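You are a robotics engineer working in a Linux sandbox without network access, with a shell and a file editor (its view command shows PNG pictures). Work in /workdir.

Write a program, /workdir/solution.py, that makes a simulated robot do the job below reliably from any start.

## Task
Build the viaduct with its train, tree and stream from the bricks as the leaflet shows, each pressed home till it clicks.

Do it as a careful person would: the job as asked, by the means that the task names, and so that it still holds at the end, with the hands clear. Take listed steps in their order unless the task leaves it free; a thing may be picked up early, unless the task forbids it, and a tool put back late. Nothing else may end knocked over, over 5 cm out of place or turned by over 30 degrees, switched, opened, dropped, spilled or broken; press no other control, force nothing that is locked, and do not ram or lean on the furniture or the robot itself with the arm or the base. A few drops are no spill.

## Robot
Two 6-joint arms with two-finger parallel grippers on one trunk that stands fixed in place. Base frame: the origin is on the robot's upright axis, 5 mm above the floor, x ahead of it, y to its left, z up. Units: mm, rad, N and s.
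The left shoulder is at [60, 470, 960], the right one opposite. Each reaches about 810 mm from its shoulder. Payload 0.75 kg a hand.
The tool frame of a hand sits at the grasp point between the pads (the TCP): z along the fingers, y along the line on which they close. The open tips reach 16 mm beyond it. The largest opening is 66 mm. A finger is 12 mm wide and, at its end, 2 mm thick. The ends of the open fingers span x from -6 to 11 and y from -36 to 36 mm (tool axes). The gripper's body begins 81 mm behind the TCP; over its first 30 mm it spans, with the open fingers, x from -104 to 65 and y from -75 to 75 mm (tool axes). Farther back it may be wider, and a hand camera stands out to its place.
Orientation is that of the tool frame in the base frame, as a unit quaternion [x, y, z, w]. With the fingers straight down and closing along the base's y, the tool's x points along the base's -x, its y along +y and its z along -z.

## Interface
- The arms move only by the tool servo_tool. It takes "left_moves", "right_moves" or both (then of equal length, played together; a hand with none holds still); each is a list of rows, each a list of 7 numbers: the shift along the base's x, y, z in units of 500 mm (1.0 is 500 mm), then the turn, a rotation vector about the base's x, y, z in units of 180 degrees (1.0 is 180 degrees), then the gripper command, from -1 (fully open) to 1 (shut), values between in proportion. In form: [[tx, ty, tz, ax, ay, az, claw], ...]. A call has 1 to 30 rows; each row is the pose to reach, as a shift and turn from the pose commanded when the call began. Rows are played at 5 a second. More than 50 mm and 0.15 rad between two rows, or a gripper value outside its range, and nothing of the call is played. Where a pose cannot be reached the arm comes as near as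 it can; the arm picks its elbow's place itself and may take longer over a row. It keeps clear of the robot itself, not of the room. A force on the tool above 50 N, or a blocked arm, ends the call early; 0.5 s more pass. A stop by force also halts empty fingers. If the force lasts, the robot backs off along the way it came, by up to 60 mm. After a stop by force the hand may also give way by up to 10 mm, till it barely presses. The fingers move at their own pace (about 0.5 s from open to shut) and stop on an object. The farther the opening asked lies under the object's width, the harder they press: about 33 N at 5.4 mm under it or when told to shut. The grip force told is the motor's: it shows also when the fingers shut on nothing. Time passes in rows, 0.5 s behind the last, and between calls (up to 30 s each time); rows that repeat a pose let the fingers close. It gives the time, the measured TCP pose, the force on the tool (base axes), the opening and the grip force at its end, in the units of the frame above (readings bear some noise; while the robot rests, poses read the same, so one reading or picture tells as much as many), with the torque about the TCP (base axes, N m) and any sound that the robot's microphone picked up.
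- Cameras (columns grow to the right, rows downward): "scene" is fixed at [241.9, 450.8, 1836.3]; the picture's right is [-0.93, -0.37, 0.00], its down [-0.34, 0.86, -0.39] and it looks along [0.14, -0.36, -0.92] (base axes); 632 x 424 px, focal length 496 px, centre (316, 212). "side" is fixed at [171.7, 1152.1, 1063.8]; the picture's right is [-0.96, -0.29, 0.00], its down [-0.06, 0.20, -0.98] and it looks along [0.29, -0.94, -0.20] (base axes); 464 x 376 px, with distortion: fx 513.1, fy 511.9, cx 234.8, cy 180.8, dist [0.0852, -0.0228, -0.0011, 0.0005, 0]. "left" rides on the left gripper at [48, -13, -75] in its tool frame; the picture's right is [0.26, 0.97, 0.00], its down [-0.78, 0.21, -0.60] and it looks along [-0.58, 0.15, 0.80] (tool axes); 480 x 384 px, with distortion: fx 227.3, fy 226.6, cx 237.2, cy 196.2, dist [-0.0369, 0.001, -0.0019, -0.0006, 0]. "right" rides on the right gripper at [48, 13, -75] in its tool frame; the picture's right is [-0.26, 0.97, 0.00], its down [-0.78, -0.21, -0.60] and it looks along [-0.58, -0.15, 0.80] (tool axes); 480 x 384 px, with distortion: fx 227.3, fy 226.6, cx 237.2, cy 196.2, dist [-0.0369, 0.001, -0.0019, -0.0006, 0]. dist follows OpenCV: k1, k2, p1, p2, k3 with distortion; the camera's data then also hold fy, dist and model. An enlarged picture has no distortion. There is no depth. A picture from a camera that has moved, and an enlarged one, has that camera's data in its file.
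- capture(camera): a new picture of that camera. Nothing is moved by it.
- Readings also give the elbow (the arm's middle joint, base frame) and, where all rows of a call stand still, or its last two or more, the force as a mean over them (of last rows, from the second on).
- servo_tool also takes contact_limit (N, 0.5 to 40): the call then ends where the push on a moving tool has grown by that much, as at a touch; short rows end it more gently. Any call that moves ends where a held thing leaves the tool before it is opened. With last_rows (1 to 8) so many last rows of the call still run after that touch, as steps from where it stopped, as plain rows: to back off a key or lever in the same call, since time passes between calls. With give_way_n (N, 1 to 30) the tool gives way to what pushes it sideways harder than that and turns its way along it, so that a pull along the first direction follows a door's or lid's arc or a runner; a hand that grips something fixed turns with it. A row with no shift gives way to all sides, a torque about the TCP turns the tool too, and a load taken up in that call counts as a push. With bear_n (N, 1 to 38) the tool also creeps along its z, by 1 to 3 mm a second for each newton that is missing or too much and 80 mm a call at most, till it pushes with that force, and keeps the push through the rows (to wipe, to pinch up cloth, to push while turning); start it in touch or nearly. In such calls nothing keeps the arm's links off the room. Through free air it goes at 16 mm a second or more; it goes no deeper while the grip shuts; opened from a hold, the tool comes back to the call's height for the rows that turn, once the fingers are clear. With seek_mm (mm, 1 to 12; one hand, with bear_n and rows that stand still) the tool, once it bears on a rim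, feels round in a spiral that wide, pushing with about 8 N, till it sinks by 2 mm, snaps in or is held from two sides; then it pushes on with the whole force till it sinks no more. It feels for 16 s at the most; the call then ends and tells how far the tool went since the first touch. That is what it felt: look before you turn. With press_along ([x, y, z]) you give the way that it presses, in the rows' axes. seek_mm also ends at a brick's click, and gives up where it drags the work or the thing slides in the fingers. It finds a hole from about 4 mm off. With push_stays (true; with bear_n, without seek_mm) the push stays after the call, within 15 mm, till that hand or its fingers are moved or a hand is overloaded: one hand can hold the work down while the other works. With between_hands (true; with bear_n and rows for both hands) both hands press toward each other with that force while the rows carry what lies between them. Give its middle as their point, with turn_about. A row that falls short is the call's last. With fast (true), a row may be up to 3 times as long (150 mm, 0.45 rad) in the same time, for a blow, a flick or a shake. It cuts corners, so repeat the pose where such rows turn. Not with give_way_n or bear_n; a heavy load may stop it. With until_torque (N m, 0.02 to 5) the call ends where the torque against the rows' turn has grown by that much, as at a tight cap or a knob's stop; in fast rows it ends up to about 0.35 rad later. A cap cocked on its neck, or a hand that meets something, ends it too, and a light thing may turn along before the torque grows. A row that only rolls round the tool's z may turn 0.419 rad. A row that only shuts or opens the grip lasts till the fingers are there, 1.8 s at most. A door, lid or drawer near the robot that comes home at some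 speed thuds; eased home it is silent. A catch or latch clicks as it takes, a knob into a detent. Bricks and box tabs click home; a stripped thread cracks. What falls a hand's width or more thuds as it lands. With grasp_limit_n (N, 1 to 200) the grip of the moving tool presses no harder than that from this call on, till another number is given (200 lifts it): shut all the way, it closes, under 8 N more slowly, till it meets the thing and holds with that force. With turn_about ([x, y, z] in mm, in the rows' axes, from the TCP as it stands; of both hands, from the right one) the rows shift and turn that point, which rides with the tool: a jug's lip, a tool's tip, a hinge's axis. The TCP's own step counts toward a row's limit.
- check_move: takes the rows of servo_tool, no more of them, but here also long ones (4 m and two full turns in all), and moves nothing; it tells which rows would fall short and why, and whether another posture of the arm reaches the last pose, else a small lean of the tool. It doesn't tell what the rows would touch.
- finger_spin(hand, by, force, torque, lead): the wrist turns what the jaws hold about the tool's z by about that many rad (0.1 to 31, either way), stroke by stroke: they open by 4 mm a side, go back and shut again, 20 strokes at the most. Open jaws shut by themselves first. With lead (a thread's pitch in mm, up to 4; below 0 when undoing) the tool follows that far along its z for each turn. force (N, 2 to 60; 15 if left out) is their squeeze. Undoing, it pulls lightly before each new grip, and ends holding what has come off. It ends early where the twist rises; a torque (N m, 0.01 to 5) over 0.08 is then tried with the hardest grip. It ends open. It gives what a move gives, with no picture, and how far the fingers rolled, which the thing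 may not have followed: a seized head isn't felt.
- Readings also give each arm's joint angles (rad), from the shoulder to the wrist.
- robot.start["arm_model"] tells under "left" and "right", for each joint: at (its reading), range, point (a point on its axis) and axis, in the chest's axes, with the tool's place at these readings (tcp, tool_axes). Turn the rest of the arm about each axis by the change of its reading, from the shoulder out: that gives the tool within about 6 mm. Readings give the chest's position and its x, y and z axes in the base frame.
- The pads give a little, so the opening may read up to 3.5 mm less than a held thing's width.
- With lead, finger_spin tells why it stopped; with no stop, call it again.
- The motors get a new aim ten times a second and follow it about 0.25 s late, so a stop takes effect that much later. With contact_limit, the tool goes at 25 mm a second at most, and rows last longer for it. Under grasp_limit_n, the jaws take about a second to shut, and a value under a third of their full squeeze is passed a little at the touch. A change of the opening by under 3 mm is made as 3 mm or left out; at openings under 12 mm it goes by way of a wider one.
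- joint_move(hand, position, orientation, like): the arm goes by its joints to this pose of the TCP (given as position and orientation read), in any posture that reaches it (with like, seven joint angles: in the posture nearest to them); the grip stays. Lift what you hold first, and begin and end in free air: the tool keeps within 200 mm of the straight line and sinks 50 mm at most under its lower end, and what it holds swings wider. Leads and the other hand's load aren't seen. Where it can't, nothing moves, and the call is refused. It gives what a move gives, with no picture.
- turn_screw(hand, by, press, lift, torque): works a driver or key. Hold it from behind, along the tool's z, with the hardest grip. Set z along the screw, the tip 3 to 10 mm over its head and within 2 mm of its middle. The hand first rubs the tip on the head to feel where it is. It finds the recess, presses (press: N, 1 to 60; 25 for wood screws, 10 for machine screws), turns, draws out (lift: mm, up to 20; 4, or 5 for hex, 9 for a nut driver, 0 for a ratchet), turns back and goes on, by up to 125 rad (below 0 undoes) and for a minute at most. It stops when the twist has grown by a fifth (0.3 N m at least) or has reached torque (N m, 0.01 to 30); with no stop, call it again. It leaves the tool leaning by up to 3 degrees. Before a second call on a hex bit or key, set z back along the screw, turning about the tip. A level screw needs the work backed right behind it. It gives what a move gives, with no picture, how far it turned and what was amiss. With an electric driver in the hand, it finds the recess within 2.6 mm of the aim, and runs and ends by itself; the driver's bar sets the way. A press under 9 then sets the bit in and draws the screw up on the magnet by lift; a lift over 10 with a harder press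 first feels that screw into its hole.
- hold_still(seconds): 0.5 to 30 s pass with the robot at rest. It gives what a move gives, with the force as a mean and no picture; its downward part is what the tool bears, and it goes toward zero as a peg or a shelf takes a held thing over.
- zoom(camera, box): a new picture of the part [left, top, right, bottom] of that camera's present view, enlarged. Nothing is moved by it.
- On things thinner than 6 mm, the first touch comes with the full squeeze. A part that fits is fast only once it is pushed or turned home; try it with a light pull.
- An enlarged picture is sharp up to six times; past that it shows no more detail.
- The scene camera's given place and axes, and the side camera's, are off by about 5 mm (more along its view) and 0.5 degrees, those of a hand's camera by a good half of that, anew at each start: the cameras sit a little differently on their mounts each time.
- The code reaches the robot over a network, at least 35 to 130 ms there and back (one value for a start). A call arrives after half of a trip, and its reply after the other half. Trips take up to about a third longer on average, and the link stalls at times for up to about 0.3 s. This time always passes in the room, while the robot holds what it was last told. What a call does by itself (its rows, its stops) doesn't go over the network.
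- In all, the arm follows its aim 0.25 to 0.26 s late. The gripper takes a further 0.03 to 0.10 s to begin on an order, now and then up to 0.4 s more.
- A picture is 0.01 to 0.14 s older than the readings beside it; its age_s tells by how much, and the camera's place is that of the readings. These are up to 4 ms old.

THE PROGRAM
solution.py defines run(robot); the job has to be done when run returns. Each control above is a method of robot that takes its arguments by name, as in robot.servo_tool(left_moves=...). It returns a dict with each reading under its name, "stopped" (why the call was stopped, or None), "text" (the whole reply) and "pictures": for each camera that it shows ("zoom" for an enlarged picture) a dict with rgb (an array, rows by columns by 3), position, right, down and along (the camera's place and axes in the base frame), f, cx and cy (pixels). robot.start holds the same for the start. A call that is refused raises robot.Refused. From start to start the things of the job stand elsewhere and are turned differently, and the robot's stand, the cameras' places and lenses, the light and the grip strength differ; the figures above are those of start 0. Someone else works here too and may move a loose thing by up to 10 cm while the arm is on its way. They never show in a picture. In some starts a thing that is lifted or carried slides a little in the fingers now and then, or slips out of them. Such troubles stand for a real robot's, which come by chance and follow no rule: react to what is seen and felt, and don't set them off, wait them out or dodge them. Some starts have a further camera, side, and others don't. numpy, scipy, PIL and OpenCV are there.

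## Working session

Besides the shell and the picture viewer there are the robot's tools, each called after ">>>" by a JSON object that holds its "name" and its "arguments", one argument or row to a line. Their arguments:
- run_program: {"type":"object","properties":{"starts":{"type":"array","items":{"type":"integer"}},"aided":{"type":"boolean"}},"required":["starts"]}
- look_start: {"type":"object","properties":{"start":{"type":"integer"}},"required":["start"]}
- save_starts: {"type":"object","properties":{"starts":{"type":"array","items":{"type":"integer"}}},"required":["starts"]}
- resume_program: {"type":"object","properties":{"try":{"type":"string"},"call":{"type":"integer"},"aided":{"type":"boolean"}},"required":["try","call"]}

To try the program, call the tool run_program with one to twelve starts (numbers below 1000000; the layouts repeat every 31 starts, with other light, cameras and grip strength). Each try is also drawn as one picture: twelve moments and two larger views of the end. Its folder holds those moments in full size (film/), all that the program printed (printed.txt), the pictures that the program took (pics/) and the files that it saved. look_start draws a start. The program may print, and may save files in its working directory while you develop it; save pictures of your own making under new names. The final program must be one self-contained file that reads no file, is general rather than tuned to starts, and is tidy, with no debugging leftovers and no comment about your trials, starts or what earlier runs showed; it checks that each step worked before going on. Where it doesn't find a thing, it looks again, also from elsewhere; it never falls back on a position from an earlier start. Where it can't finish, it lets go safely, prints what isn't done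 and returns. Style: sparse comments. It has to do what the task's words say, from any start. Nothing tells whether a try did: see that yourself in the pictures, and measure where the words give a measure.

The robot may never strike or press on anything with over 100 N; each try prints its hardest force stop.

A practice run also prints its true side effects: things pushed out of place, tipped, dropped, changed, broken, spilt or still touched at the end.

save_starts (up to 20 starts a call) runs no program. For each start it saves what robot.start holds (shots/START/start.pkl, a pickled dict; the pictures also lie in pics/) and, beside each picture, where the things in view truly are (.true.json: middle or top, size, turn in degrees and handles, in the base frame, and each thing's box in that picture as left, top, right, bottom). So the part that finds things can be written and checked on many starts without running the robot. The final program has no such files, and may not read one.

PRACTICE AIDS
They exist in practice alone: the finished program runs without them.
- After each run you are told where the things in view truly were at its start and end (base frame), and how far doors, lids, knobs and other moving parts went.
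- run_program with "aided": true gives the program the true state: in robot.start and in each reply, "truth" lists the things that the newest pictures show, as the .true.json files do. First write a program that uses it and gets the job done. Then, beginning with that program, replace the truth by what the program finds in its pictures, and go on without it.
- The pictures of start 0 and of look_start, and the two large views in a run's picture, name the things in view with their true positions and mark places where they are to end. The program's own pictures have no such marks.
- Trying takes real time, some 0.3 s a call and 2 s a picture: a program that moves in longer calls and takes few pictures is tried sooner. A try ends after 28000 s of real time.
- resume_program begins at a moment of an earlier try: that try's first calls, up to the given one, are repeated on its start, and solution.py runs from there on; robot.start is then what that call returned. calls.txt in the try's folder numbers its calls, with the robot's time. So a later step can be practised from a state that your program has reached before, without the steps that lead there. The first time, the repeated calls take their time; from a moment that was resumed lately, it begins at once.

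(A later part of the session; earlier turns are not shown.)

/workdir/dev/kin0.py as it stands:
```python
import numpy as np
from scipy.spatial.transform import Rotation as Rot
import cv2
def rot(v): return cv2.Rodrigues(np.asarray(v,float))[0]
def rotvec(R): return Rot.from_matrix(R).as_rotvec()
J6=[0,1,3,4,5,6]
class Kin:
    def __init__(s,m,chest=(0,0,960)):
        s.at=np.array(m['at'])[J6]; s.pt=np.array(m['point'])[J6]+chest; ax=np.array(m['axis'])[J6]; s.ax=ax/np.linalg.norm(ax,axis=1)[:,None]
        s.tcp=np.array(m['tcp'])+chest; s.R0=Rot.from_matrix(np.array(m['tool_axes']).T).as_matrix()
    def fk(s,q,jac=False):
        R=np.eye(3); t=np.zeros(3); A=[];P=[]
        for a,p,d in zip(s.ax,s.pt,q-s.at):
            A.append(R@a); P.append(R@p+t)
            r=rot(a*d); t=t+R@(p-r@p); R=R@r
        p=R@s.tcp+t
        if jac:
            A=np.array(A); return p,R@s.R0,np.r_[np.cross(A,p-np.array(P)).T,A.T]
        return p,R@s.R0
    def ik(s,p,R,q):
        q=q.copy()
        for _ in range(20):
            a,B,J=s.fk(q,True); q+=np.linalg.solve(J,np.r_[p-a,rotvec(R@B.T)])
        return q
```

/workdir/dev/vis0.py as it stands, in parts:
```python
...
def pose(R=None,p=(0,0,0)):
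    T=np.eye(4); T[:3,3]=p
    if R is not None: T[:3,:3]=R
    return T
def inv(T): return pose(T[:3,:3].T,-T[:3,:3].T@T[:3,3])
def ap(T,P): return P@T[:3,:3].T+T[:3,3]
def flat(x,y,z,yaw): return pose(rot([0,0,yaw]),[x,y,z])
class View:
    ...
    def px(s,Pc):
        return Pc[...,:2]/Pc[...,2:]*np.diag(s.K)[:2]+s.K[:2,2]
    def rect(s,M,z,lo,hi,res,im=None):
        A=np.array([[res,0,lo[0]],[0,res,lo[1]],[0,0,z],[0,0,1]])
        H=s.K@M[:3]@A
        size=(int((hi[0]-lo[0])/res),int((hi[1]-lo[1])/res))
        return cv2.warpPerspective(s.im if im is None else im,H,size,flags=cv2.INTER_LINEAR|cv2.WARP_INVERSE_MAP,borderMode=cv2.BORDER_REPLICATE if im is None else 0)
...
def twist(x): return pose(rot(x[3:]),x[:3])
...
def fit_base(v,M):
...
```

```bash
cd /workdir; ls -l --time-style=full-iso runs/005*/log.pkl; cat > /tmp/a.py <<'E'
import sys; sys.path.insert(0,'dev')
from vis0 import *
import pickle,time
o=[]
for s in range(4):
    L=pickle.load(open(f'runs/005_start{s}/log.pkl','rb')); print(sum(l['dt'] for l in L))
    T=[l for l in L if l['tag']=='tile']; b=T[0]['r']['truth'][0]
    B=flat(450,b['centre'][1]-30,b['foot_top_z'][0],-np.pi/2)
    W=None
    for l in T:
        v=View(l['r']['pictures']['zoom']); im=v.rect(inv(v.T)@B,15,(-400,-290),(400,230),0.85,v.rgb)
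        W=im if W is None else np.maximum(W,im)
    o.append(W[::-1])
cv2.imwrite('pics/m.png',np.vstack([np.hstack(o[:2]),np.hstack(o[2:])])[...,::-1])
E
python3 /tmp/a.py
```

```text
-rw-r--r-- 1 agent agent  7671229 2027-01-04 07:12:13.794599989 +0000 runs/005_start0/log.pkl
-rw-r--r-- 1 agent agent 14128561 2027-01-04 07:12:40.402601261 +0000 runs/005_start1/log.pkl
-rw-r--r-- 1 agent agent 10092707 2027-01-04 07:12:33.318600923 +0000 runs/005_start2/log.pkl
-rw-r--r-- 1 agent agent 14128568 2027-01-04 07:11:49.214598814 +0000 runs/005_start3/log.pkl
25.625746250152588
26.664664030075073
24.185624361038208
28.35440421104431
```

View /workdir/pics/m.png

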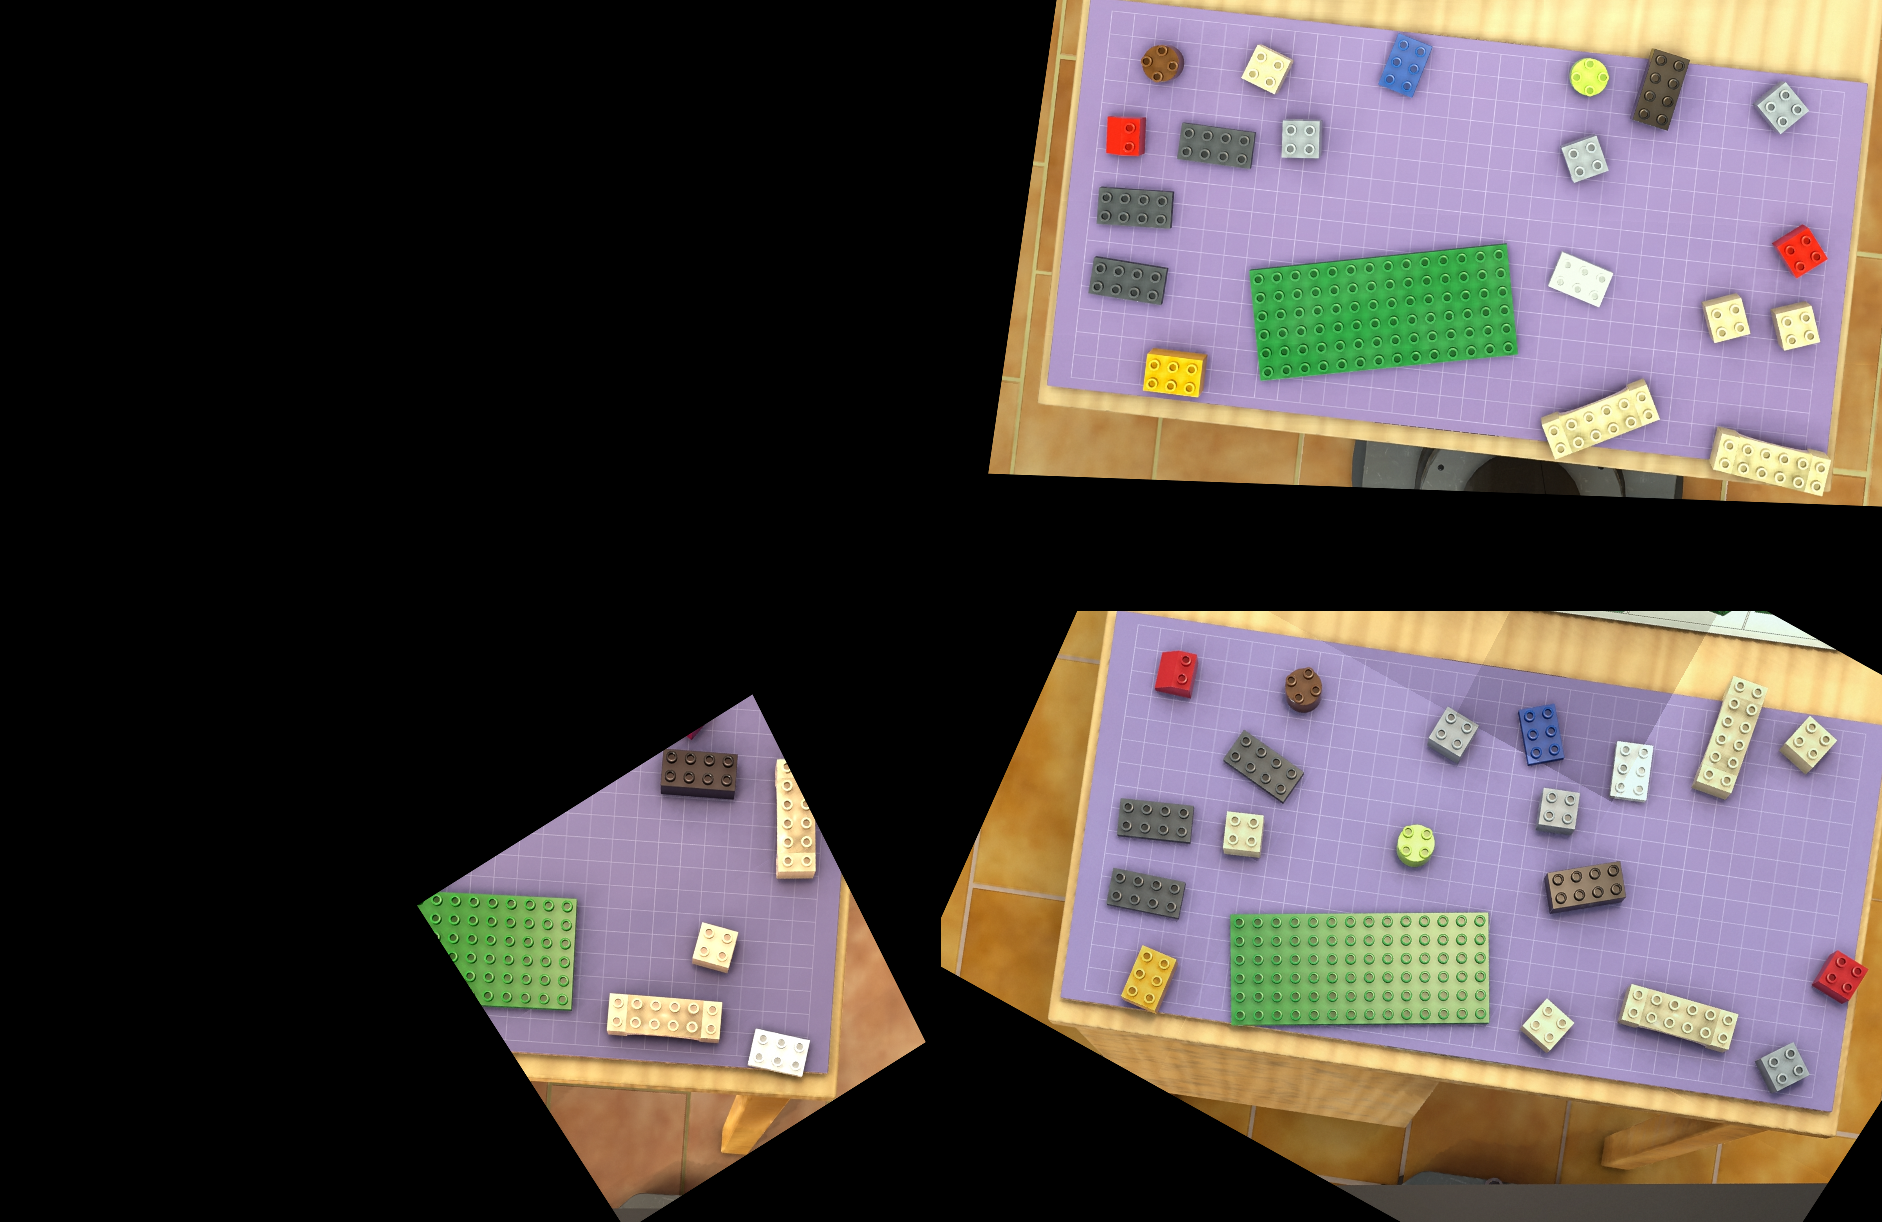

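```bash
cd /workdir; cat > /tmp/a.py <<'E'
import sys; sys.path.insert(0,'dev')
from vis0 import *
import pickle,time
L=pickle.load(open(f'runs/005_start3/log.pkl','rb'))
F=[l for l in L if l['tag']=='finger']
print([l['last'][l['side']+'_gripper_width'] for l in F])
o=[(255*(l['r']['pictures']['zoom']['rgb']/255.)**0.6).astype(np.uint8) for l in F]
cv2.imwrite('pics/m.png',np.vstack([np.hstack(o[:3]),np.hstack(o[3:])])[...,::-1])
E
python3 /tmp/a.py
```

```text
[65.9, 40.0, 17.0, 65.9, 40.0, 17.0]
```

View /workdir/pics/m.png

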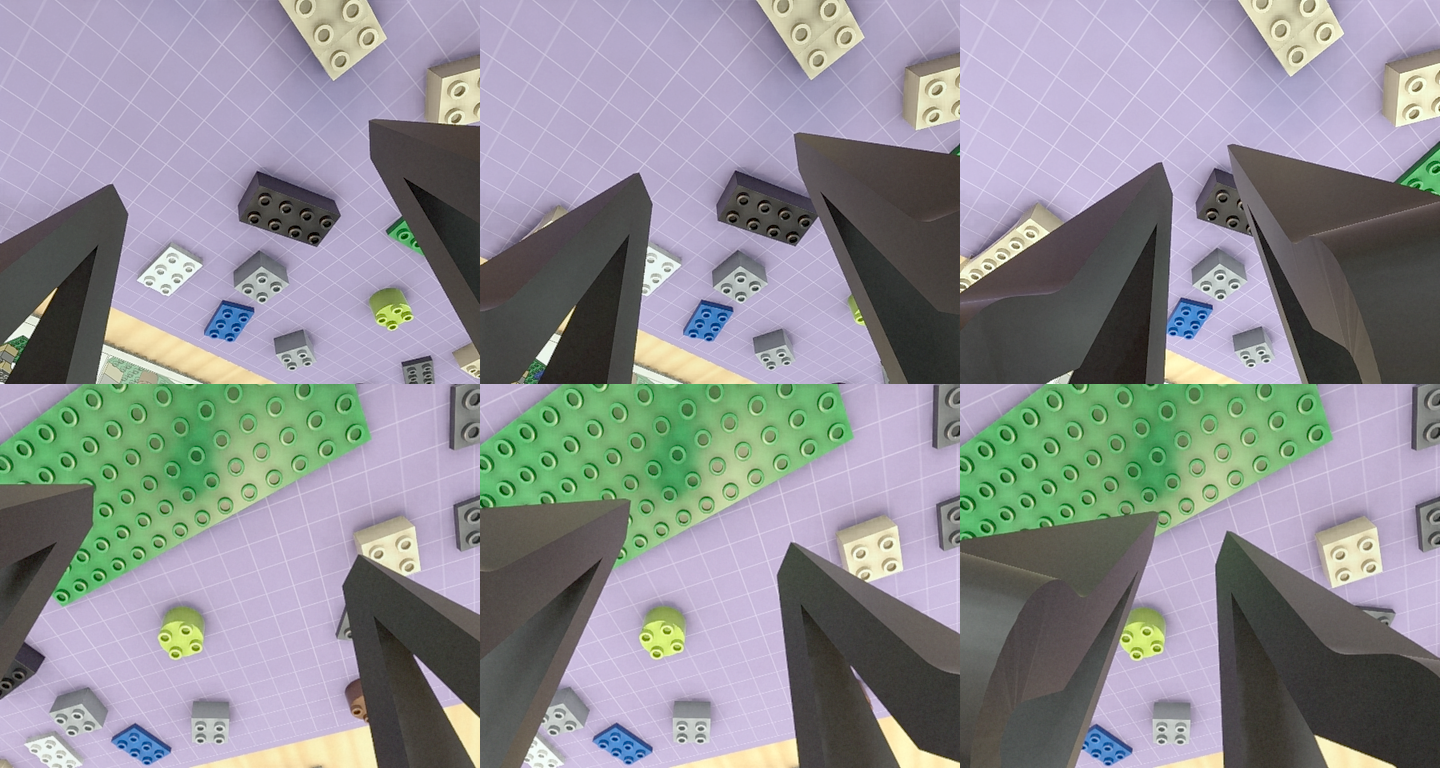

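```bash
cd /workdir; cat > /tmp/a.py <<'E'
import sys; sys.path.insert(0,'dev')
from vis0 import *
import pickle,time
np.set_printoptions(suppress=True,linewidth=200)
L=pickle.load(open('runs/004_start3/log.pkl','rb'))
S=pickle.load(open('shots/3/start.pkl','rb')); K=Kin(S['arm_model']['left'])
B=flat(369,164,745,-np.pi/2)
D=[];Xs=[]
for i,l in enumerate(L):
    if l.get('cam')!='left' or i>108: continue
    v=View(list(l['r']['pictures'].values())[0]); M,n,N,e=fit_base(v,inv(v.T)@B)
    r=l['last']; T=pose(Rot.from_quat(r['left_orientation']).as_matrix(),r['left_position'])
    Xs.append(inv(T)@v.T)
    C=B@inv(M)
    if i in (1,2,78,80,90,92): C[1,3]+=16
    D.append((i,v.T,C,np.array(r['left_joint angles'])[J6]))
X=pose(Rot.from_matrix(np.array(Xs)[:,:3,:3]).mean().as_matrix(),np.mean(Xs,0)[:3,3])
Q=[K.ik((d[1]@inv(X))[:3,3],(d[1]@inv(X))[:3,:3],d[3]) for d in D]
def res(x,show=False):
    o=[]
    for q,d in zip(Q,D):
        p,R=K.fk(q+x[:6]); T=pose(None,[369,164,745])@twist(x[6:12])@pose(None,[-369,-164,-745])@pose(R,p)
        Xm=pose(rot(x[15:18])@X[:3,:3],X[:3,3]+x[12:15])
        Tm=d[2]@inv(Xm)@pose(None,[0,0,50]); T=T@pose(None,[0,0,50])
        e=np.r_[Tm[:3,3]-T[:3,3],np.degrees(rotvec(Tm[:3,:3]@T[:3,:3].T))]
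        if show: print(d[0],e.round(2))
        o.append(e/[.3,.3,.3,.1,.1,.1])
    return np.r_[np.ravel(o),x/np.r_[[.04]*6,[5]*3,[.01]*3,[4]*3,[.006]*3]]
r=least_squares(res,np.zeros(18),loss='soft_l1'); res(r.x,True)
print(r.x.round(4).reshape(3,6))
E
python3 /tmp/a.py
cat > /tmp/b.py <<'E'
import sys; sys.path.insert(0,'dev')
from vis0 import *
import pickle,time
np.set_printoptions(suppress=True,linewidth=200)
def model(g,w,s):
    xa,xb,ya,yb,dxa,dya,dxb,dyb=g
    A=np.array([xa,s*(w/2+ya),16]); Bq=np.array([xb,s*(w/2+yb),16]); A2=np.array([xa,s*(w/2+yb),16])
    return [(A+np.array([dxa,s*dya,-1])*20,A),(A2,Bq),(Bq,Bq+np.array([dxb,s*dyb,-1])*25)]
def pts(g,w,s):
    t=np.linspace(.15,.85,10)[:,None]
    E=model(g,w,s)
    return np.vstack([a+(b-a)*t for a,b in E]),np.vstack([(b-a)*np.ones_like(t)*1e-3 for a,b in E])
g0=np.array([6,-6,0.3,0,0.1,0.45,-0.1,0])
obs=[];X0=[]
for st in range(4):
    L=pickle.load(open(f'runs/005_start{st}/log.pkl','rb'))
    for side in ('left','right'):
        F=[l for l in L if l['tag']=='finger' and l['side']==side][:2]
        for k,l in enumerate(F):
            v=View(l['r']['pictures']['zoom']); r=l['last']
            if k==0: X0.append(inv(pose(Rot.from_quat(r[side+'_orientation']).as_matrix(),r[side+'_position']))@v.T)
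            w=r[side+'_gripper_width']; G=cv2.GaussianBlur(v.im.mean(2),(0,0),1.0); G2=cv2.GaussianBlur(G,(0,0),3)
            for s in (-1,1):
                P,Tn=pts(g0,w,s); M=inv(X0[-1]); uv=v.px(ap(M,P)); t=v.px(ap(M,P+Tn))-uv; t/=np.linalg.norm(t,axis=1)[:,None]; n=np.c_[-t[:,1],t[:,0]]*s
                sh=np.mgrid[-45:46,-45:46].reshape(2,-1).T[:,None]
                f=lambda im,q: ndimage.map_coordinates(im,[q[...,1],q[...,0]],order=1,mode='nearest')
                sc=(f(G2,uv+sh+2*n)-f(G2,uv+sh-2*n)).mean(1); b=sh[sc.argmax()]
                o=np.arange(-10,10.01,.1)[:,None,None]
                pr=f(G,uv+b+(o+.7)*n)-f(G,uv+b+(o-.7)*n); q=uv+b+o[pr.argmax(0),0]*n
                obs.append((len(X0)-1,v,w,s,q,n))
def res(x):
    o=[]
    for i,v,w,s,q,n in obs:
        d=x[8+6*i:14+6*i]; X=pose(rot(d[3:])@X0[i][:3,:3],X0[i][:3,3]+d[:3])
        P,Tn=pts(x[:8],w,s); uv=v.px(ap(inv(X),P)); t=v.px(ap(inv(X),P+Tn))-uv; t/=np.linalg.norm(t,axis=1)[:,None]; n=np.c_[-t[:,1],t[:,0]]
        o.append(((uv-q)*n).sum(1)/0.5)
    return np.r_[np.ravel(o),(x[8:].reshape(-1,6)/[3,3,3,.005,.005,.005]).ravel(),(x[0]+x[1])*10]
r=least_squares(res,np.r_[g0,np.zeros(48)],loss='soft_l1',x_scale='jac')
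print(r.x[:8].round(3),np.median(np.abs(r.fun))*.5,np.percentile(np.abs(r.fun),95)*.5); print(r.x[8:].reshape(-1,6).round(3))
E
python3 /tmp/b.py
```

```text
1 [ 0.09  0.43 -0.29 -0.17  0.03 -0.03]
2 [ 0.01 -0.15  0.02  0.15  0.   -0.03]
4 [ 0.12  0.21 -0.31 -0.13  0.04 -0.01]
6 [-0.1   0.08  0.1  -0.03  0.   -0.01]
8 [ 0.08 -0.22 -0.08 -0.06  0.05 -0.  ]
9 [ 0.04 -0.21  0.15  0.1  -0.16  0.01]
21 [ 0.19 -0.13 -0.08 -0.05 -0.    0.  ]
32 [ 0.04  0.05 -0.11  0.02  0.04 -0.01]
43 [ 0.04 -0.08 -0.21 -0.01 -0.02 -0.02]
54 [ 0.04 -0.04  0.15 -0.   -0.05 -0.01]
65 [-0.08 -0.09 -0.16 -0.03  0.03 -0.01]
76 [ 0.22  0.09 -0.19 -0.09  0.02 -0.01]
78 [ 0.1  -0.09  0.19  0.02 -0.06  0.01]
80 [-0.22  0.    0.02  0.04  0.    0.  ]
82 [ 0.1   0.1  -0.1  -0.02  0.12  0.  ]
84 [ 0.04  0.31 -0.12 -0.06 -0.05  0.02]
86 [ 0.24 -0.23 -0.03  0.08  0.17 -0.05]
88 [-15.84   0.4   -0.     0.08  -0.02   0.02]
90 [-15.52   0.26   0.1    0.     0.12   0.04]
92 [ 0.03  0.02  0.04  0.1  -0.12 -0.01]
95 [-0.05 -0.27  0.31 -0.01  0.05  0.  ]
99 [-0.12 -0.15  0.24  0.03 -0.09  0.04]
103 [ 0.03 -0.17  0.3   0.05 -0.02  0.02]
107 [-0.17  0.17  0.05  0.09 -0.13  0.  ]
[[ 0.005   0.0001 -0.0019 -0.0235  0.0338  0.0387]
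 [ 6.0039 -1.0329 -1.8189  0.0025  0.0003 -0.0041]
 [-4.2938  5.198   4.5407  0.003   0.0001 -0.0009]]
[ 4.857 -4.849  2.432  0.094  0.336 -0.004 -0.361  0.115] 0.700023777326345 9.15902400693061
[[-3.25  -4.763 -1.715 -0.029 -0.    -0.036]
 [-5.033 -0.894 -1.772 -0.034  0.014 -0.015]
 [ 0.727 -3.136 -0.207 -0.049  0.011 -0.03 ]
 [-5.958 -2.348  3.857 -0.022  0.001  0.   ]
 [-0.423  2.467 13.429 -0.022 -0.042  0.014]
 [-5.137 -1.753 -3.29  -0.021 -0.001 -0.004]
 [-3.446 -4.799  9.519 -0.078 -0.069 -0.06 ]
 [-5.448 -3.187  1.862 -0.022  0.011 -0.006]]
```

```bash
cd /workdir; cat > /tmp/b.py <<'E'
import sys; sys.path.insert(0,'dev')
from vis0 import *
import pickle,time
np.set_printoptions(suppress=True,linewidth=200)
def model(g,w,s):
    xa,xb,ya,yb,dxa,dya,dxb,dyb=g
    A=np.array([xa,s*(w/2+ya),16]); Bq=np.array([xb,s*(w/2+yb),16]); A2=np.array([xa,s*(w/2+yb),16])
    return [(A+np.array([dxa,s*dya,-1])*15,A),(A2,Bq),(Bq,Bq+np.array([dxb,s*dyb,-1])*20)]
def pts(g,w,s):
    t=np.linspace(.15,.85,10)[:,None]
    E=model(g,w,s)
    return np.vstack([a+(b-a)*t for a,b in E]),np.vstack([(b-a)*np.ones_like(t)*1e-3 for a,b in E])
views=[];X0=[]
for st in range(4):
    L=pickle.load(open(f'runs/005_start{st}/log.pkl','rb'))
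    for side in ('left','right'):
        F=[l for l in L if l['tag']=='finger' and l['side']==side][:2]
        for k,l in enumerate(F):
            v=View(l['r']['pictures']['zoom']); r=l['last']
            if k==0: X0.append(inv(pose(Rot.from_quat(r[side+'_orientation']).as_matrix(),r[side+'_position']))@v.T)
            views.append((len(X0)-1,v,r[side+'_gripper_width']))
def mount(x,i):
    d=x[8+6*i:14+6*i]; return pose(rot(d[3:])@X0[i][:3,:3],X0[i][:3,3]+d[:3])
def proj(x,i,v,w,s):
    M=inv(mount(x,i)); P,Tn=pts(x[:8],w,s); uv=v.px(ap(M,P)); t=v.px(ap(M,P+Tn))-uv; t/=np.linalg.norm(t,axis=1)[:,None]
    return uv,np.c_[-t[:,1],t[:,0]]*s
# hand-read outlines, start 3 left
man={(12,-1):[(0,100),(93,103),(93,140),(10,290)],(12,1):[(479,242),(358,171),(343,201),(368,380)],(13,-1):[(0,121),(149,116),(146,153),(30,380)],(13,1):[(479,285),(311,158),(298,192),(316,380)]}
x=np.r_[6,-6,0.3,0,0.1,0.45,-0.1,0,np.zeros(48)]; x[8+36:8+42]=[-4.3,5.2,4.5,.003,0,-.001]
def r0(g):
    o=[]
    for (k,s),c in man.items():
        uv,n=proj(np.r_[g,x[8:]],*views[k],s)
        for e in range(3): o+=[(np.array(c[e+j])-uv[e*10])@n[e*10] for j in (0,1)]
    return o
r=least_squares(r0,x[:8]); print(r.x.round(2),np.round(r.fun,1)); x[:8]=r.x
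f=lambda im,q: ndimage.map_coordinates(im,[q[...,1],q[...,0]],order=1,mode='nearest')
for it in range(3):
    obs=[]
    for i,v,w in views:
        G=cv2.GaussianBlur(v.rgb.mean(2)**0.7,(0,0),1.0); G2=cv2.GaussianBlur(G,(0,0),2)
        for s in (-1,1):
            uv,n=proj(x,i,v,w,s); b=0
            if it==0:
                sh=np.mgrid[-45:46,-45:46].reshape(2,-1).T[:,None]
                sc=(f(G2,uv+sh+2*n)-f(G2,uv+sh-2*n)).mean(1); b=sh[sc.argmax()]
            o=np.arange(-5,5.01,.1)[:,None,None]
            pr=f(G,uv+b+(o+.7)*n)-f(G,uv+b+(o-.7)*n); q=uv+b+o[pr.argmax(0),0]*n
            obs.append((i,v,w,s,q,(q>2).all(1)&(q[:,0]<477)))
    def res(x):
        o=[]
        for i,v,w,s,q,ok in obs:
            uv,n=proj(x,i,v,w,s); o.append(((uv-q)*n).sum(1)/0.5*ok)
        return np.r_[np.ravel(o),(x[8:].reshape(-1,6)/[3,3,3,.002,.002,.002]).ravel(),(x[0]+x[1])*10]
    r=least_squares(res,x,loss='soft_l1',x_scale='jac'); x=r.x
    print(r.x[:8].round(3),np.median(np.abs(r.fun))*.5,np.percentile(np.abs(r.fun),95)*.5)
print(r.x[8:].reshape(-1,6).round(3)); print([w for _,_,w in views])
print((r.fun[:-49].reshape(-1,2,2,3,10).mean(4).reshape(8,-1)*.5).round(1))
E
python3 /tmp/b.py
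```

```text
[-2.57 -1.82 32.28  0.34 -1.58  5.34 -0.61  0.2 ] [  7.5  -3.    0.4  -1.2   0.2   4.1   8.3  -2.2   0.4   0.7  -1.   -1.2   5.1  -2.8   0.5  -1.3   0.8  -1.2 -12.5  -2.2   0.2   1.3  -0.7  -1.2]
[-0.017  0.05  25.646 -1.628 -0.397  2.209 -0.555  0.176] 0.3330973463592368 11.279335356199864
[-0.96   0.967 29.186 -1.921  0.137  0.454 -0.622  0.212] 0.4711767373172505 4.286348631239108
[-1.811  1.818 32.953 -2.109  0.304 -0.01  -0.677  0.234] 0.8251508185103846 5.2487630958363045
[[-1.241 -2.784 -2.852 -0.033  0.003  0.   ]
 [-2.208  2.938  1.896  0.019 -0.    -0.022]
 [ 4.657 -1.024 -5.993 -0.008 -0.001 -0.029]
 [-4.397  0.667  4.685  0.007 -0.     0.011]
 [-2.089  2.26  13.08  -0.021 -0.001  0.004]
 [-3.597 -0.538 -2.539  0.003 -0.    -0.015]
 [-5.753  5.55   4.289 -0.003 -0.     0.01 ]
 [-3.171 -0.726  2.348 -0.001 -0.     0.004]]
[65.9, 40.0, 65.9, 40.0, 65.9, 40.0, 65.9, 40.0, 66.0, 40.1, 66.0, 40.1, 65.9, 40.0, 65.9, 40.0]
[[ 0.  -0.8 -0.4 -0.4  5.3  0.5  2.5  3.5 -0.   2.8 -0.7  0.8]
 [-0.9 -0.3 -0.8  0.   0.3 -0.4 -0.3 -3.7  0.4 -1.5 -0.8  0.4]
 [ 0.  -1.4 -3.  -0.6 -1.9 -0.1 -1.   1.8  0.4  2.9  4.8  0.4]
 [-1.7  2.2 -0.2  0.  -0.   0.1  0.5 -2.5  0.2 -0.4  0.8  0.5]
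 [ 0.  -0.7 -0.3 -1.9 -1.7 -1.2 -0.4  5.9 -0.4  0.3  4.2  0.2]
 [-1.5 -0.5 -0.5  0.  -1.   0.1  0.5  3.6  0.7  1.1  2.1  0.3]
 [ 0.   0.9  0.  -1.7 -0.7 -0.6  0.5 -3.  -0.3  0.6  0.6  1. ]
 [-1.5  1.  -0.2  0.  -0.2  0.3  1.8 -2.9  0.2  0.1  0.8  2.7]]
```

```bash
cd /workdir; sed -n '1,/^x=np.r_/p' /tmp/b.py > /tmp/c.py; cat >> /tmp/c.py <<'E'
X=mount(x,6); print(X.round(3), views[12][1].K, views[12][0])
for (k,s),c in man.items():
    v=views[k][1]
    for u in c[1:3]:
        d=X[:3,:3]@np.linalg.solve(v.K,[*u,1]); print(k,s,(X[:3,3]+d*(16-X[2,3])/d[2]).round(1))
    for e in (0,2):
        a,b=[X[:3,:3]@np.linalg.solve(v.K,[*u,1]) for u in c[e:e+2]]; n=np.cross(a,b); print('  plane',e,(n/np.linalg.norm(n)).round(3))
E
python3 /tmp/c.py
```

```text
[[  0.255  -0.775  -0.578  43.543]
 [  0.967   0.208   0.147  -8.504]
 [  0.006  -0.596   0.803 -71.964]
 [  0.      0.      0.      1.   ]] [[378.7   0.  234.1]
 [  0.  378.7 232.8]
 [  0.    0.    1. ]] 6
12 -1 [  7.9 -33.4  16. ]
12 -1 [ -1.3 -33.   16. ]
  plane 0 [-0.925  0.214 -0.314]
  plane 2 [ 0.374 -0.925 -0.067]
12 1 [ 7.7 33.4 16. ]
12 1 [-1.7 33.5 16. ]
  plane 0 [0.932 0.253 0.259]
  plane 2 [-0.509 -0.849  0.144]
13 -1 [  8.2 -20.5  16. ]
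13 -1 [ -1.4 -20.   16. ]
  plane 0 [-0.905  0.274 -0.326]
  plane 2 [ 0.288 -0.957  0.022]
13 1 [ 8.  20.4 16. ]
13 1 [-2.2 20.7 16. ]
  plane 0 [0.9   0.362 0.245]
  plane 2 [-0.424 -0.902  0.079]
```

```bash
cd /workdir; python3 - <<'E'
s=open('/tmp/b.py').read()
s=s.replace("xa,xb,ya,yb,dxa,dya,dxb,dyb=g","xa,xb,ya,yb,dxa,dya,dxb,dyb=g[:8] if s<0 else g[8:]")
s=s.replace("x[8+6*i:14+6*i]","x[16+6*i:22+6*i]").replace("x[:8]","x[:16]").replace("x[8:]","x[16:]").replace("x[8+36:8+42]","x[16+36:16+42]")
s=s.replace("x=np.r_[6,-6,0.3,0,0.1,0.45,-0.1,0,np.zeros(48)]","x=np.r_[8,-1.5,0.4,0.2,0.2,0.45,-0.2,0,8,-1.5,0.4,0.2,0.2,0.45,-0.2,0,np.zeros(48)]")
s=s.replace("r=least_squares(r0,x[:16])","r=least_squares(lambda g:np.r_[r0(g),g-x[:16]],x[:16])")
s=s.replace("(x[0]+x[1])*10","(x[0]+x[1]+x[8]+x[9]-12)*10")
open('/tmp/b.py','w').write(s)
E
python3 /tmp/b.py
```

```text
[ 8.03 -1.81  0.56  0.24  0.23  0.45 -0.88  0.29  7.8  -1.64  0.54  0.51  0.28 -0.01 -0.61  0.2 ] [-0.  -0.6 -0.8  0.7 -0.1  0.1  0.  -0.5  0.2 -0.1 -0.1  0.   0.   0.6 -1.   0.9  0.4 -0.  -0.   0.4  0.5 -0.7  0.2 -0.   0.  -0.3  0.2  0.   0.  -0.  -0.7  0.3 -0.2 -0.1  0.1  0.3  0.1 -0.5 -0.4
  0.2]
[ 8.319 -1.804  0.347  1.843  0.351 -0.021 -0.365  0.102  7.731 -2.242 -0.679 -1.817  0.367 -0.084 -0.368  0.095] 0.38984989610094956 5.15945834328181
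[ 8.062 -1.913  1.639  1.104  0.396 -0.222 -0.331  0.087  7.859 -2.004  0.563 -1.319  0.297  0.081 -0.353  0.096] 0.1988821730296053 1.879361013859159
[ 8.584 -1.906  0.436  1.138  0.309 -0.028 -0.344  0.092  7.513 -2.188  1.103 -1.4    0.216  0.387 -0.352  0.097] 0.16050054917141887 1.8560954232434332
[[-0.092 -1.451 -1.977 -0.    -0.    -0.001]
 [-1.853  1.643  0.502  0.     0.    -0.   ]
 [ 7.296 -0.673 -5.717 -0.004  0.     0.001]
 [-3.551 -1.258  4.98  -0.    -0.001  0.01 ]
 [-1.652  1.879 10.41  -0.002 -0.     0.001]
 [-3.057 -0.579 -2.023  0.    -0.     0.007]
 [-5.118  3.68   5.57   0.     0.    -0.003]
 [-2.317 -2.244  3.492 -0.002  0.     0.002]]
[65.9, 40.0, 65.9, 40.0, 65.9, 40.0, 65.9, 40.0, 66.0, 40.1, 66.0, 40.1, 65.9, 40.0, 65.9, 40.0]
[[-0.  -1.1 -0.2 -0.   0.1  0.   1.2  0.1 -0.5 -0.5 -0.6 -0. ]
 [ 0.2 -0.   0.1  0.   0.1 -0.1 -0.2 -0.  -0.   0.  -0.1  0.1]
 [-0.9  0.1 -0.8  0.2 -0.3  0.2  0.7 -0.1 -0.1  0.3 -0.1  0.4]
 [ 0.3  0.1 -0.  -0.   0.1 -0.6 -0.4 -0.  -0.  -0.1  0.1 -0.5]
 [ 0.2 -0.6  0.2 -0.1  0.  -0.   0.7 -0.7 -0.4 -0.  -0.1 -0. ]
 [ 0.4 -0.   0.2 -0.1  0.1 -0.1 -0.1 -0.2  0.  -0.1  0.  -0.1]
 [ 0.1 -0.  -0.   0.   0.1 -0.6 -0.9 -0.6 -0.9  0.   0.   0.1]
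 [ 0.2  0.1 -0.2 -0.   0.  -0.1 -0.6  0.1 -0.1  0.1 -0.   1.6]]
```

```bash
cd /workdir; cp /tmp/b.py /tmp/c.py; cat >> /tmp/c.py <<'E'
o=[]
for i,v,w,s,q,ok in obs:
    c=q[12].astype(int); im=cv2.getRectSubPix(v.rgb,(120,120),(float(c[0])+.5,float(c[1])+20.5)); im=cv2.resize(im,None,fx=2,fy=2)
    uv,n=proj(x,i,v,w,s)
    for p,col in ((uv,(0,255,255)),(q,(255,0,0))):
        for a in p: cv2.circle(im,tuple(((a-c+[59,39])*2+.5).round().astype(int)),1,col,-1)
    o.append(im)
cv2.imwrite('pics/m.png',np.vstack([np.hstack(o[k:k+8]) for k in range(0,32,8)])[...,::-1])
E
python3 /tmp/c.py >/dev/null
```

```text
(no output)
```

View /workdir/pics/m.png

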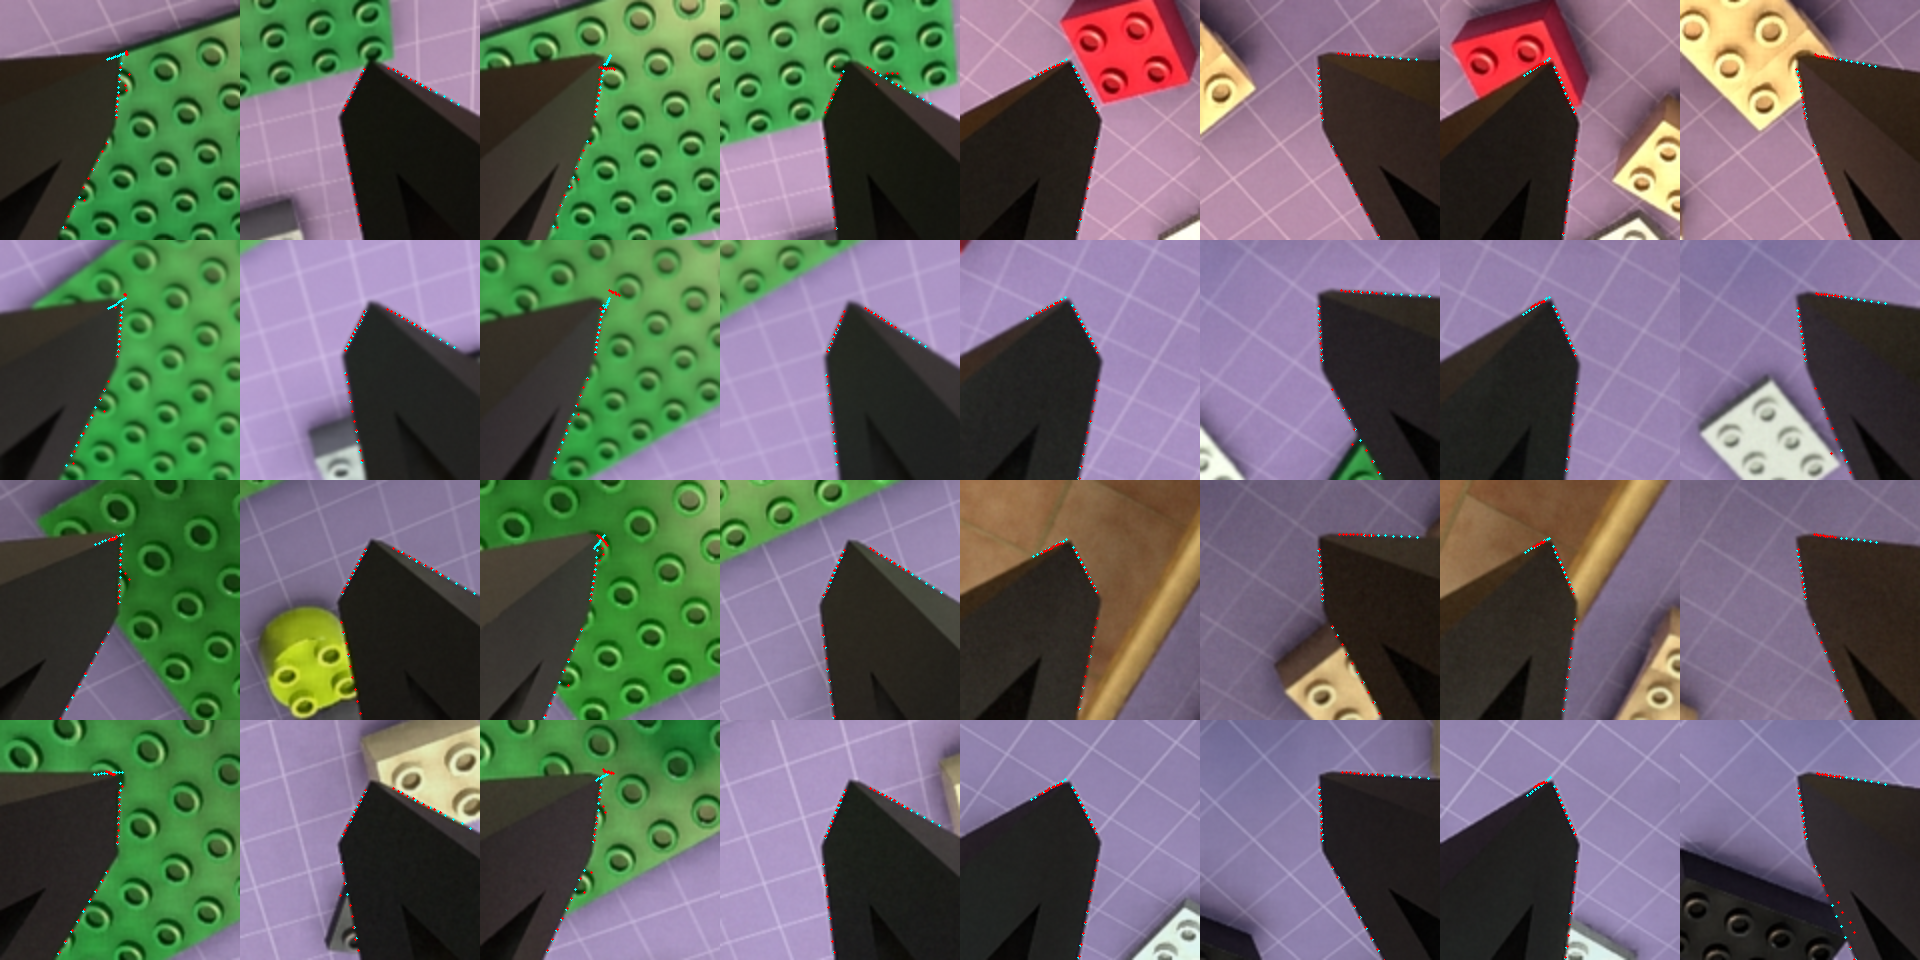

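```bash
cd /workdir; python3 - <<'E'
s=open('/tmp/b.py').read()
s=s.replace("-1])*15,A)","-1])*45,A)").replace("0.2,0.45,-0.2,0,","0.32,0.09,-0.35,0.09,")
s=s.replace("s*(w/2+ya)","s*(w/2+yb)").replace("s*dya","s*dyb").replace("g-x[:16]","(g-x[:16])*np.tile([1,1,1,1,30,30,30,30],2)")
s=s.replace("A2=np.array([xa,s*(w/2+yb),16])","A2=A=np.array([xa,s*(w/2+ya),16])").replace("(x[0]+x[1]+x[8]+x[9]-12)*10","np.hypot(x[0]+x[1]+x[8]+x[9]-12,x[2]+x[3]-x[10]-x[11])*10")
open('/tmp/b.py','w').write(s)
E
python3 /tmp/b.py
```

```text
[ 7.88 -2.53  0.46  0.15  0.32  0.09 -0.48  0.16  7.94 -2.1   0.38  0.71  0.24  0.09 -0.39  0.08] [-2.5  0.2  0.2  0.5 -1.9  4.7  2.1 -0.8 -0.3  0.5 -0.4  2.5  1.1  1.4  0.   0.7 -0.8 -3.2 -1.3  0.2 -0.   0.   0.1 -2.6 -0.1 -1.   0.1 -0.1 -0.1  0.  -4.   2.1 -0.1 -0.6 -0.   0.5 -2.3  0.  -1.2
 -0.2]
[ 8.142 -2.53  -0.217  0.105  0.299  0.09  -0.343  0.094  8.529 -2.136  0.064 -0.176  0.178  0.09  -0.489  0.136] 0.40082009588256806 4.861665499637019
[   8.046   -2.383   -0.057   -0.127    0.287 -992.175   -0.367    0.106    8.632   -2.291    0.022   -0.208    0.176   37.008   -0.476    0.135] 0.32694129432234575 4.745187504460541
[    8.022    -2.321    -0.061    -0.135     0.291 -1441.794    -0.363     0.105     8.593    -2.291     0.014    -0.212     0.191 -1322.349    -0.449     0.126] 0.3059589199446652 4.864459074822186
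[[ -5.251  -0.001  -4.459   0.001   0.054   0.002]
 [ -2.434   2.726   0.246  -0.001   0.003  -0.002]
 [ -1.372   0.363 -10.207  -0.006   0.092   0.001]
 [ -3.005   0.488   5.645   0.005  -0.013   0.011]
 [ -1.337   2.054  11.103  -0.011  -0.015  -0.005]
 [ -1.828   0.829  -1.212   0.003  -0.018   0.004]
 [ -8.57    4.511   4.058  -0.006   0.04    0.001]
 [ -2.591  -0.642   3.567   0.001  -0.001   0.004]]
[65.9, 40.0, 65.9, 40.0, 65.9, 40.0, 65.9, 40.0, 66.0, 40.1, 66.0, 40.1, 65.9, 40.0, 65.9, 40.0]
[[ 2.2 -1.1 -0.9  0.9  0.3  0.1 -1.9 -0.1 -0.1 -0.9 -1.2 -0.1]
 [-0.1 -0.   0.1  1.6  0.   0.  -0.  -0.1 -0.  -2.6 -0.1 -0.3]
 [ 1.2  0.3 -0.9 -0.1  0.1 -0.1 -1.1 -0.1 -0.5 -0.7 -0.   0. ]
 [ 0.8  0.1  0.1  2.9 -0.2  0.2 -0.9 -0.1 -0.1 -1.9  0.  -0.5]
 [-2.2 -0.4 -0.1  1.8  0.1  0.4  3.1 -0.9 -0.4 -1.  -0.4 -0.2]
 [ 0.6  0.   0.2  2.  -0.1  0.5 -0.9 -0.1 -0.  -2.  -0.1 -0.1]
 [ 1.2 -0.2 -0.1  0.1  0.3 -1.1 -0.9 -0.2 -1.  -1.2  0.  -0.2]
 [ 0.6  0.1  0.1  2.5 -0.   0.2 -1.1 -0.1 -0.2 -1.6 -0.1  1.1]]
```

```bash
cd /workdir; cat > /tmp/d.py <<'E'
import sys; sys.path.insert(0,'dev')
from vis0 import *
import pickle,time
np.set_printoptions(suppress=True,linewidth=200)
f=lambda im,q: ndimage.map_coordinates(im,[q[...,1],q[...,0]],order=1,mode='nearest')
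man={(0,-1):[(0,100),(93,103),(93,140),(10,290)],(0,1):[(479,242),(358,171),(343,201),(368,380)],(1,-1):[(0,121),(149,116),(146,153),(30,380)],(1,1):[(479,285),(311,158),(298,192),(316,380)]}
obs=[];X0=[]
for st in range(4):
    L=pickle.load(open(f'runs/005_start{st}/log.pkl','rb'))
    for side in ('left','right'):
        for k,l in enumerate([l for l in L if l['tag']=='finger' and l['side']==side][:2]):
            v=View(l['r']['pictures']['zoom']); r=l['last']
            if k==0: X0.append(inv(pose(Rot.from_quat(r[side+'_orientation']).as_matrix(),r[side+'_position']))@v.T)
            G=cv2.GaussianBlur(v.rgb.mean(2)**0.7,(0,0),0.8); G2=cv2.GaussianBlur(G,(0,0),2)
            for s in (-1,1):
                c=np.array(man[k,s if side=='left' else -s],float)
                if side=='right': c[:,0]=2*234-c[:,0]
                u=lambda a:a/np.linalg.norm(a)
                c[0]=c[1]+u(c[0]-c[1])*60; c[3]=c[2]+u(c[3]-c[2])*60
                t=np.linspace(.2,.8,15)[:,None]
                uv=np.array([c[e]+(c[e+1]-c[e])*t for e in range(3)]); n=np.array([u(c[e+1]-c[e])[::-1]*[-1,1]*s for e in range(3)])[:,None]
                sh=np.mgrid[-45:46,-45:46].reshape(2,-1).T[:,None,None]
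                uv=uv+sh[(f(G2,uv+sh+2*n)-f(G2,uv+sh-2*n)).mean((1,2)).argmax()]
                lines=[]
                for e in range(3):
                    ab=np.mgrid[-5:5:.1,-5:5:.1].reshape(2,-1).T; w=np.linspace(0,1,15)
                    q=uv[e]+(ab[:,:1]*(1-w)+ab[:,1:]*w)[...,None]*n[e]
                    b=(f(G,q+.7*n[e])-f(G,q-.7*n[e])).mean(1).argmax(); lines.append(q[b][[0,-1]])
                obs.append((len(X0)-1,v,r[side+'_gripper_width'],s,lines))
def res(x):
    o=[]
    for i,v,w,s,lines in obs:
        d=x[18+6*i:24+6*i]; M=inv(pose(rot(d[3:])@X0[i][:3,:3],X0[i][:3,3]+d[:3]))
        xa,xb,ya,yb,yc,dxa,dya,dxb,dyb=x[:9]+s*x[9:18]
        A=np.array([xa,s*(w/2+ya),16]); Bq=np.array([xb,s*(w/2+yb),16]); A2=np.array([xa,s*(w/2+yc),16])
        for E,q in zip([(A+np.array([dxa,s*dya,-1])*15,A),(A2,Bq),(Bq,Bq+np.array([dxb,s*dyb,-1])*20)],lines):
            a,b=v.px(ap(M,np.array(E))); t=(b-a)/np.linalg.norm(b-a); o.append((q-a)@[-t[1],t[0]]/0.3)
    return np.r_[np.ravel(o),(x[18:].reshape(-1,6)/[4,4,4,.003,.003,.003]).ravel(),(x[0]+x[1]-6)*10,x[9:18]*ASY,(x[3]+x[4])*3]
for ASY in (1,1000):
    x=np.r_[8,-2,0.4,0,0,0.2,0.45,-0.35,0.09,np.zeros(57)]
    r=least_squares(res,x,loss='soft_l1',x_scale='jac')
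    print(r.x[:18].reshape(2,-1).round(3),np.median(np.abs(r.fun[:192]))*.3,np.percentile(np.abs(r.fun[:192]),95)*.3);print(r.x[18:].reshape(-1,6).round(3))
E
python3 /tmp/d.py
```

```text
[[ 8.01  -2.006  0.925 -0.16  -0.135  0.187  0.486 -0.35   0.096]
 [-0.536 -0.101  1.152 -0.539 -0.478  0.004 -0.028 -0.015  0.007]] 0.10980751633679729 2.4320644588752334
[[-0.201 -0.608 -1.868  0.001 -0.001 -0.002]
 [-1.962  2.336  0.444 -0.     0.002 -0.001]
 [ 4.183 -3.146  2.655 -0.062  0.001 -0.009]
 [-3.308 -0.561  5.213 -0.001 -0.004  0.01 ]
 [-1.64   2.961 10.531 -0.001  0.     0.005]
 [-3.07   0.061 -2.035 -0.     0.     0.006]
 [-5.142  4.462  5.623  0.    -0.    -0.003]
 [-2.256 -1.495  3.552 -0.002  0.     0.002]]
[[ 7.95  -1.947  1.434 -0.165 -0.132  0.188  0.478 -0.351  0.097]
 [ 0.    -0.     0.    -0.     0.    -0.    -0.    -0.    -0.   ]] 0.10431785787225362 2.364654037511154
[[-0.009 -0.198 -1.783  0.    -0.002 -0.004]
 [-1.921  2.74   0.449 -0.     0.002 -0.003]
 [ 4.287 -2.683  2.556 -0.062  0.003 -0.009]
 [-3.328 -0.206  5.169 -0.001 -0.003  0.007]
 [-1.58   3.359 10.529 -0.001  0.001  0.003]
 [-3.017  0.372 -2.044 -0.001  0.     0.003]
 [-5.034  4.795  5.676  0.    -0.001 -0.006]
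 [-2.228 -1.03   3.555 -0.002  0.     0.   ]]
```

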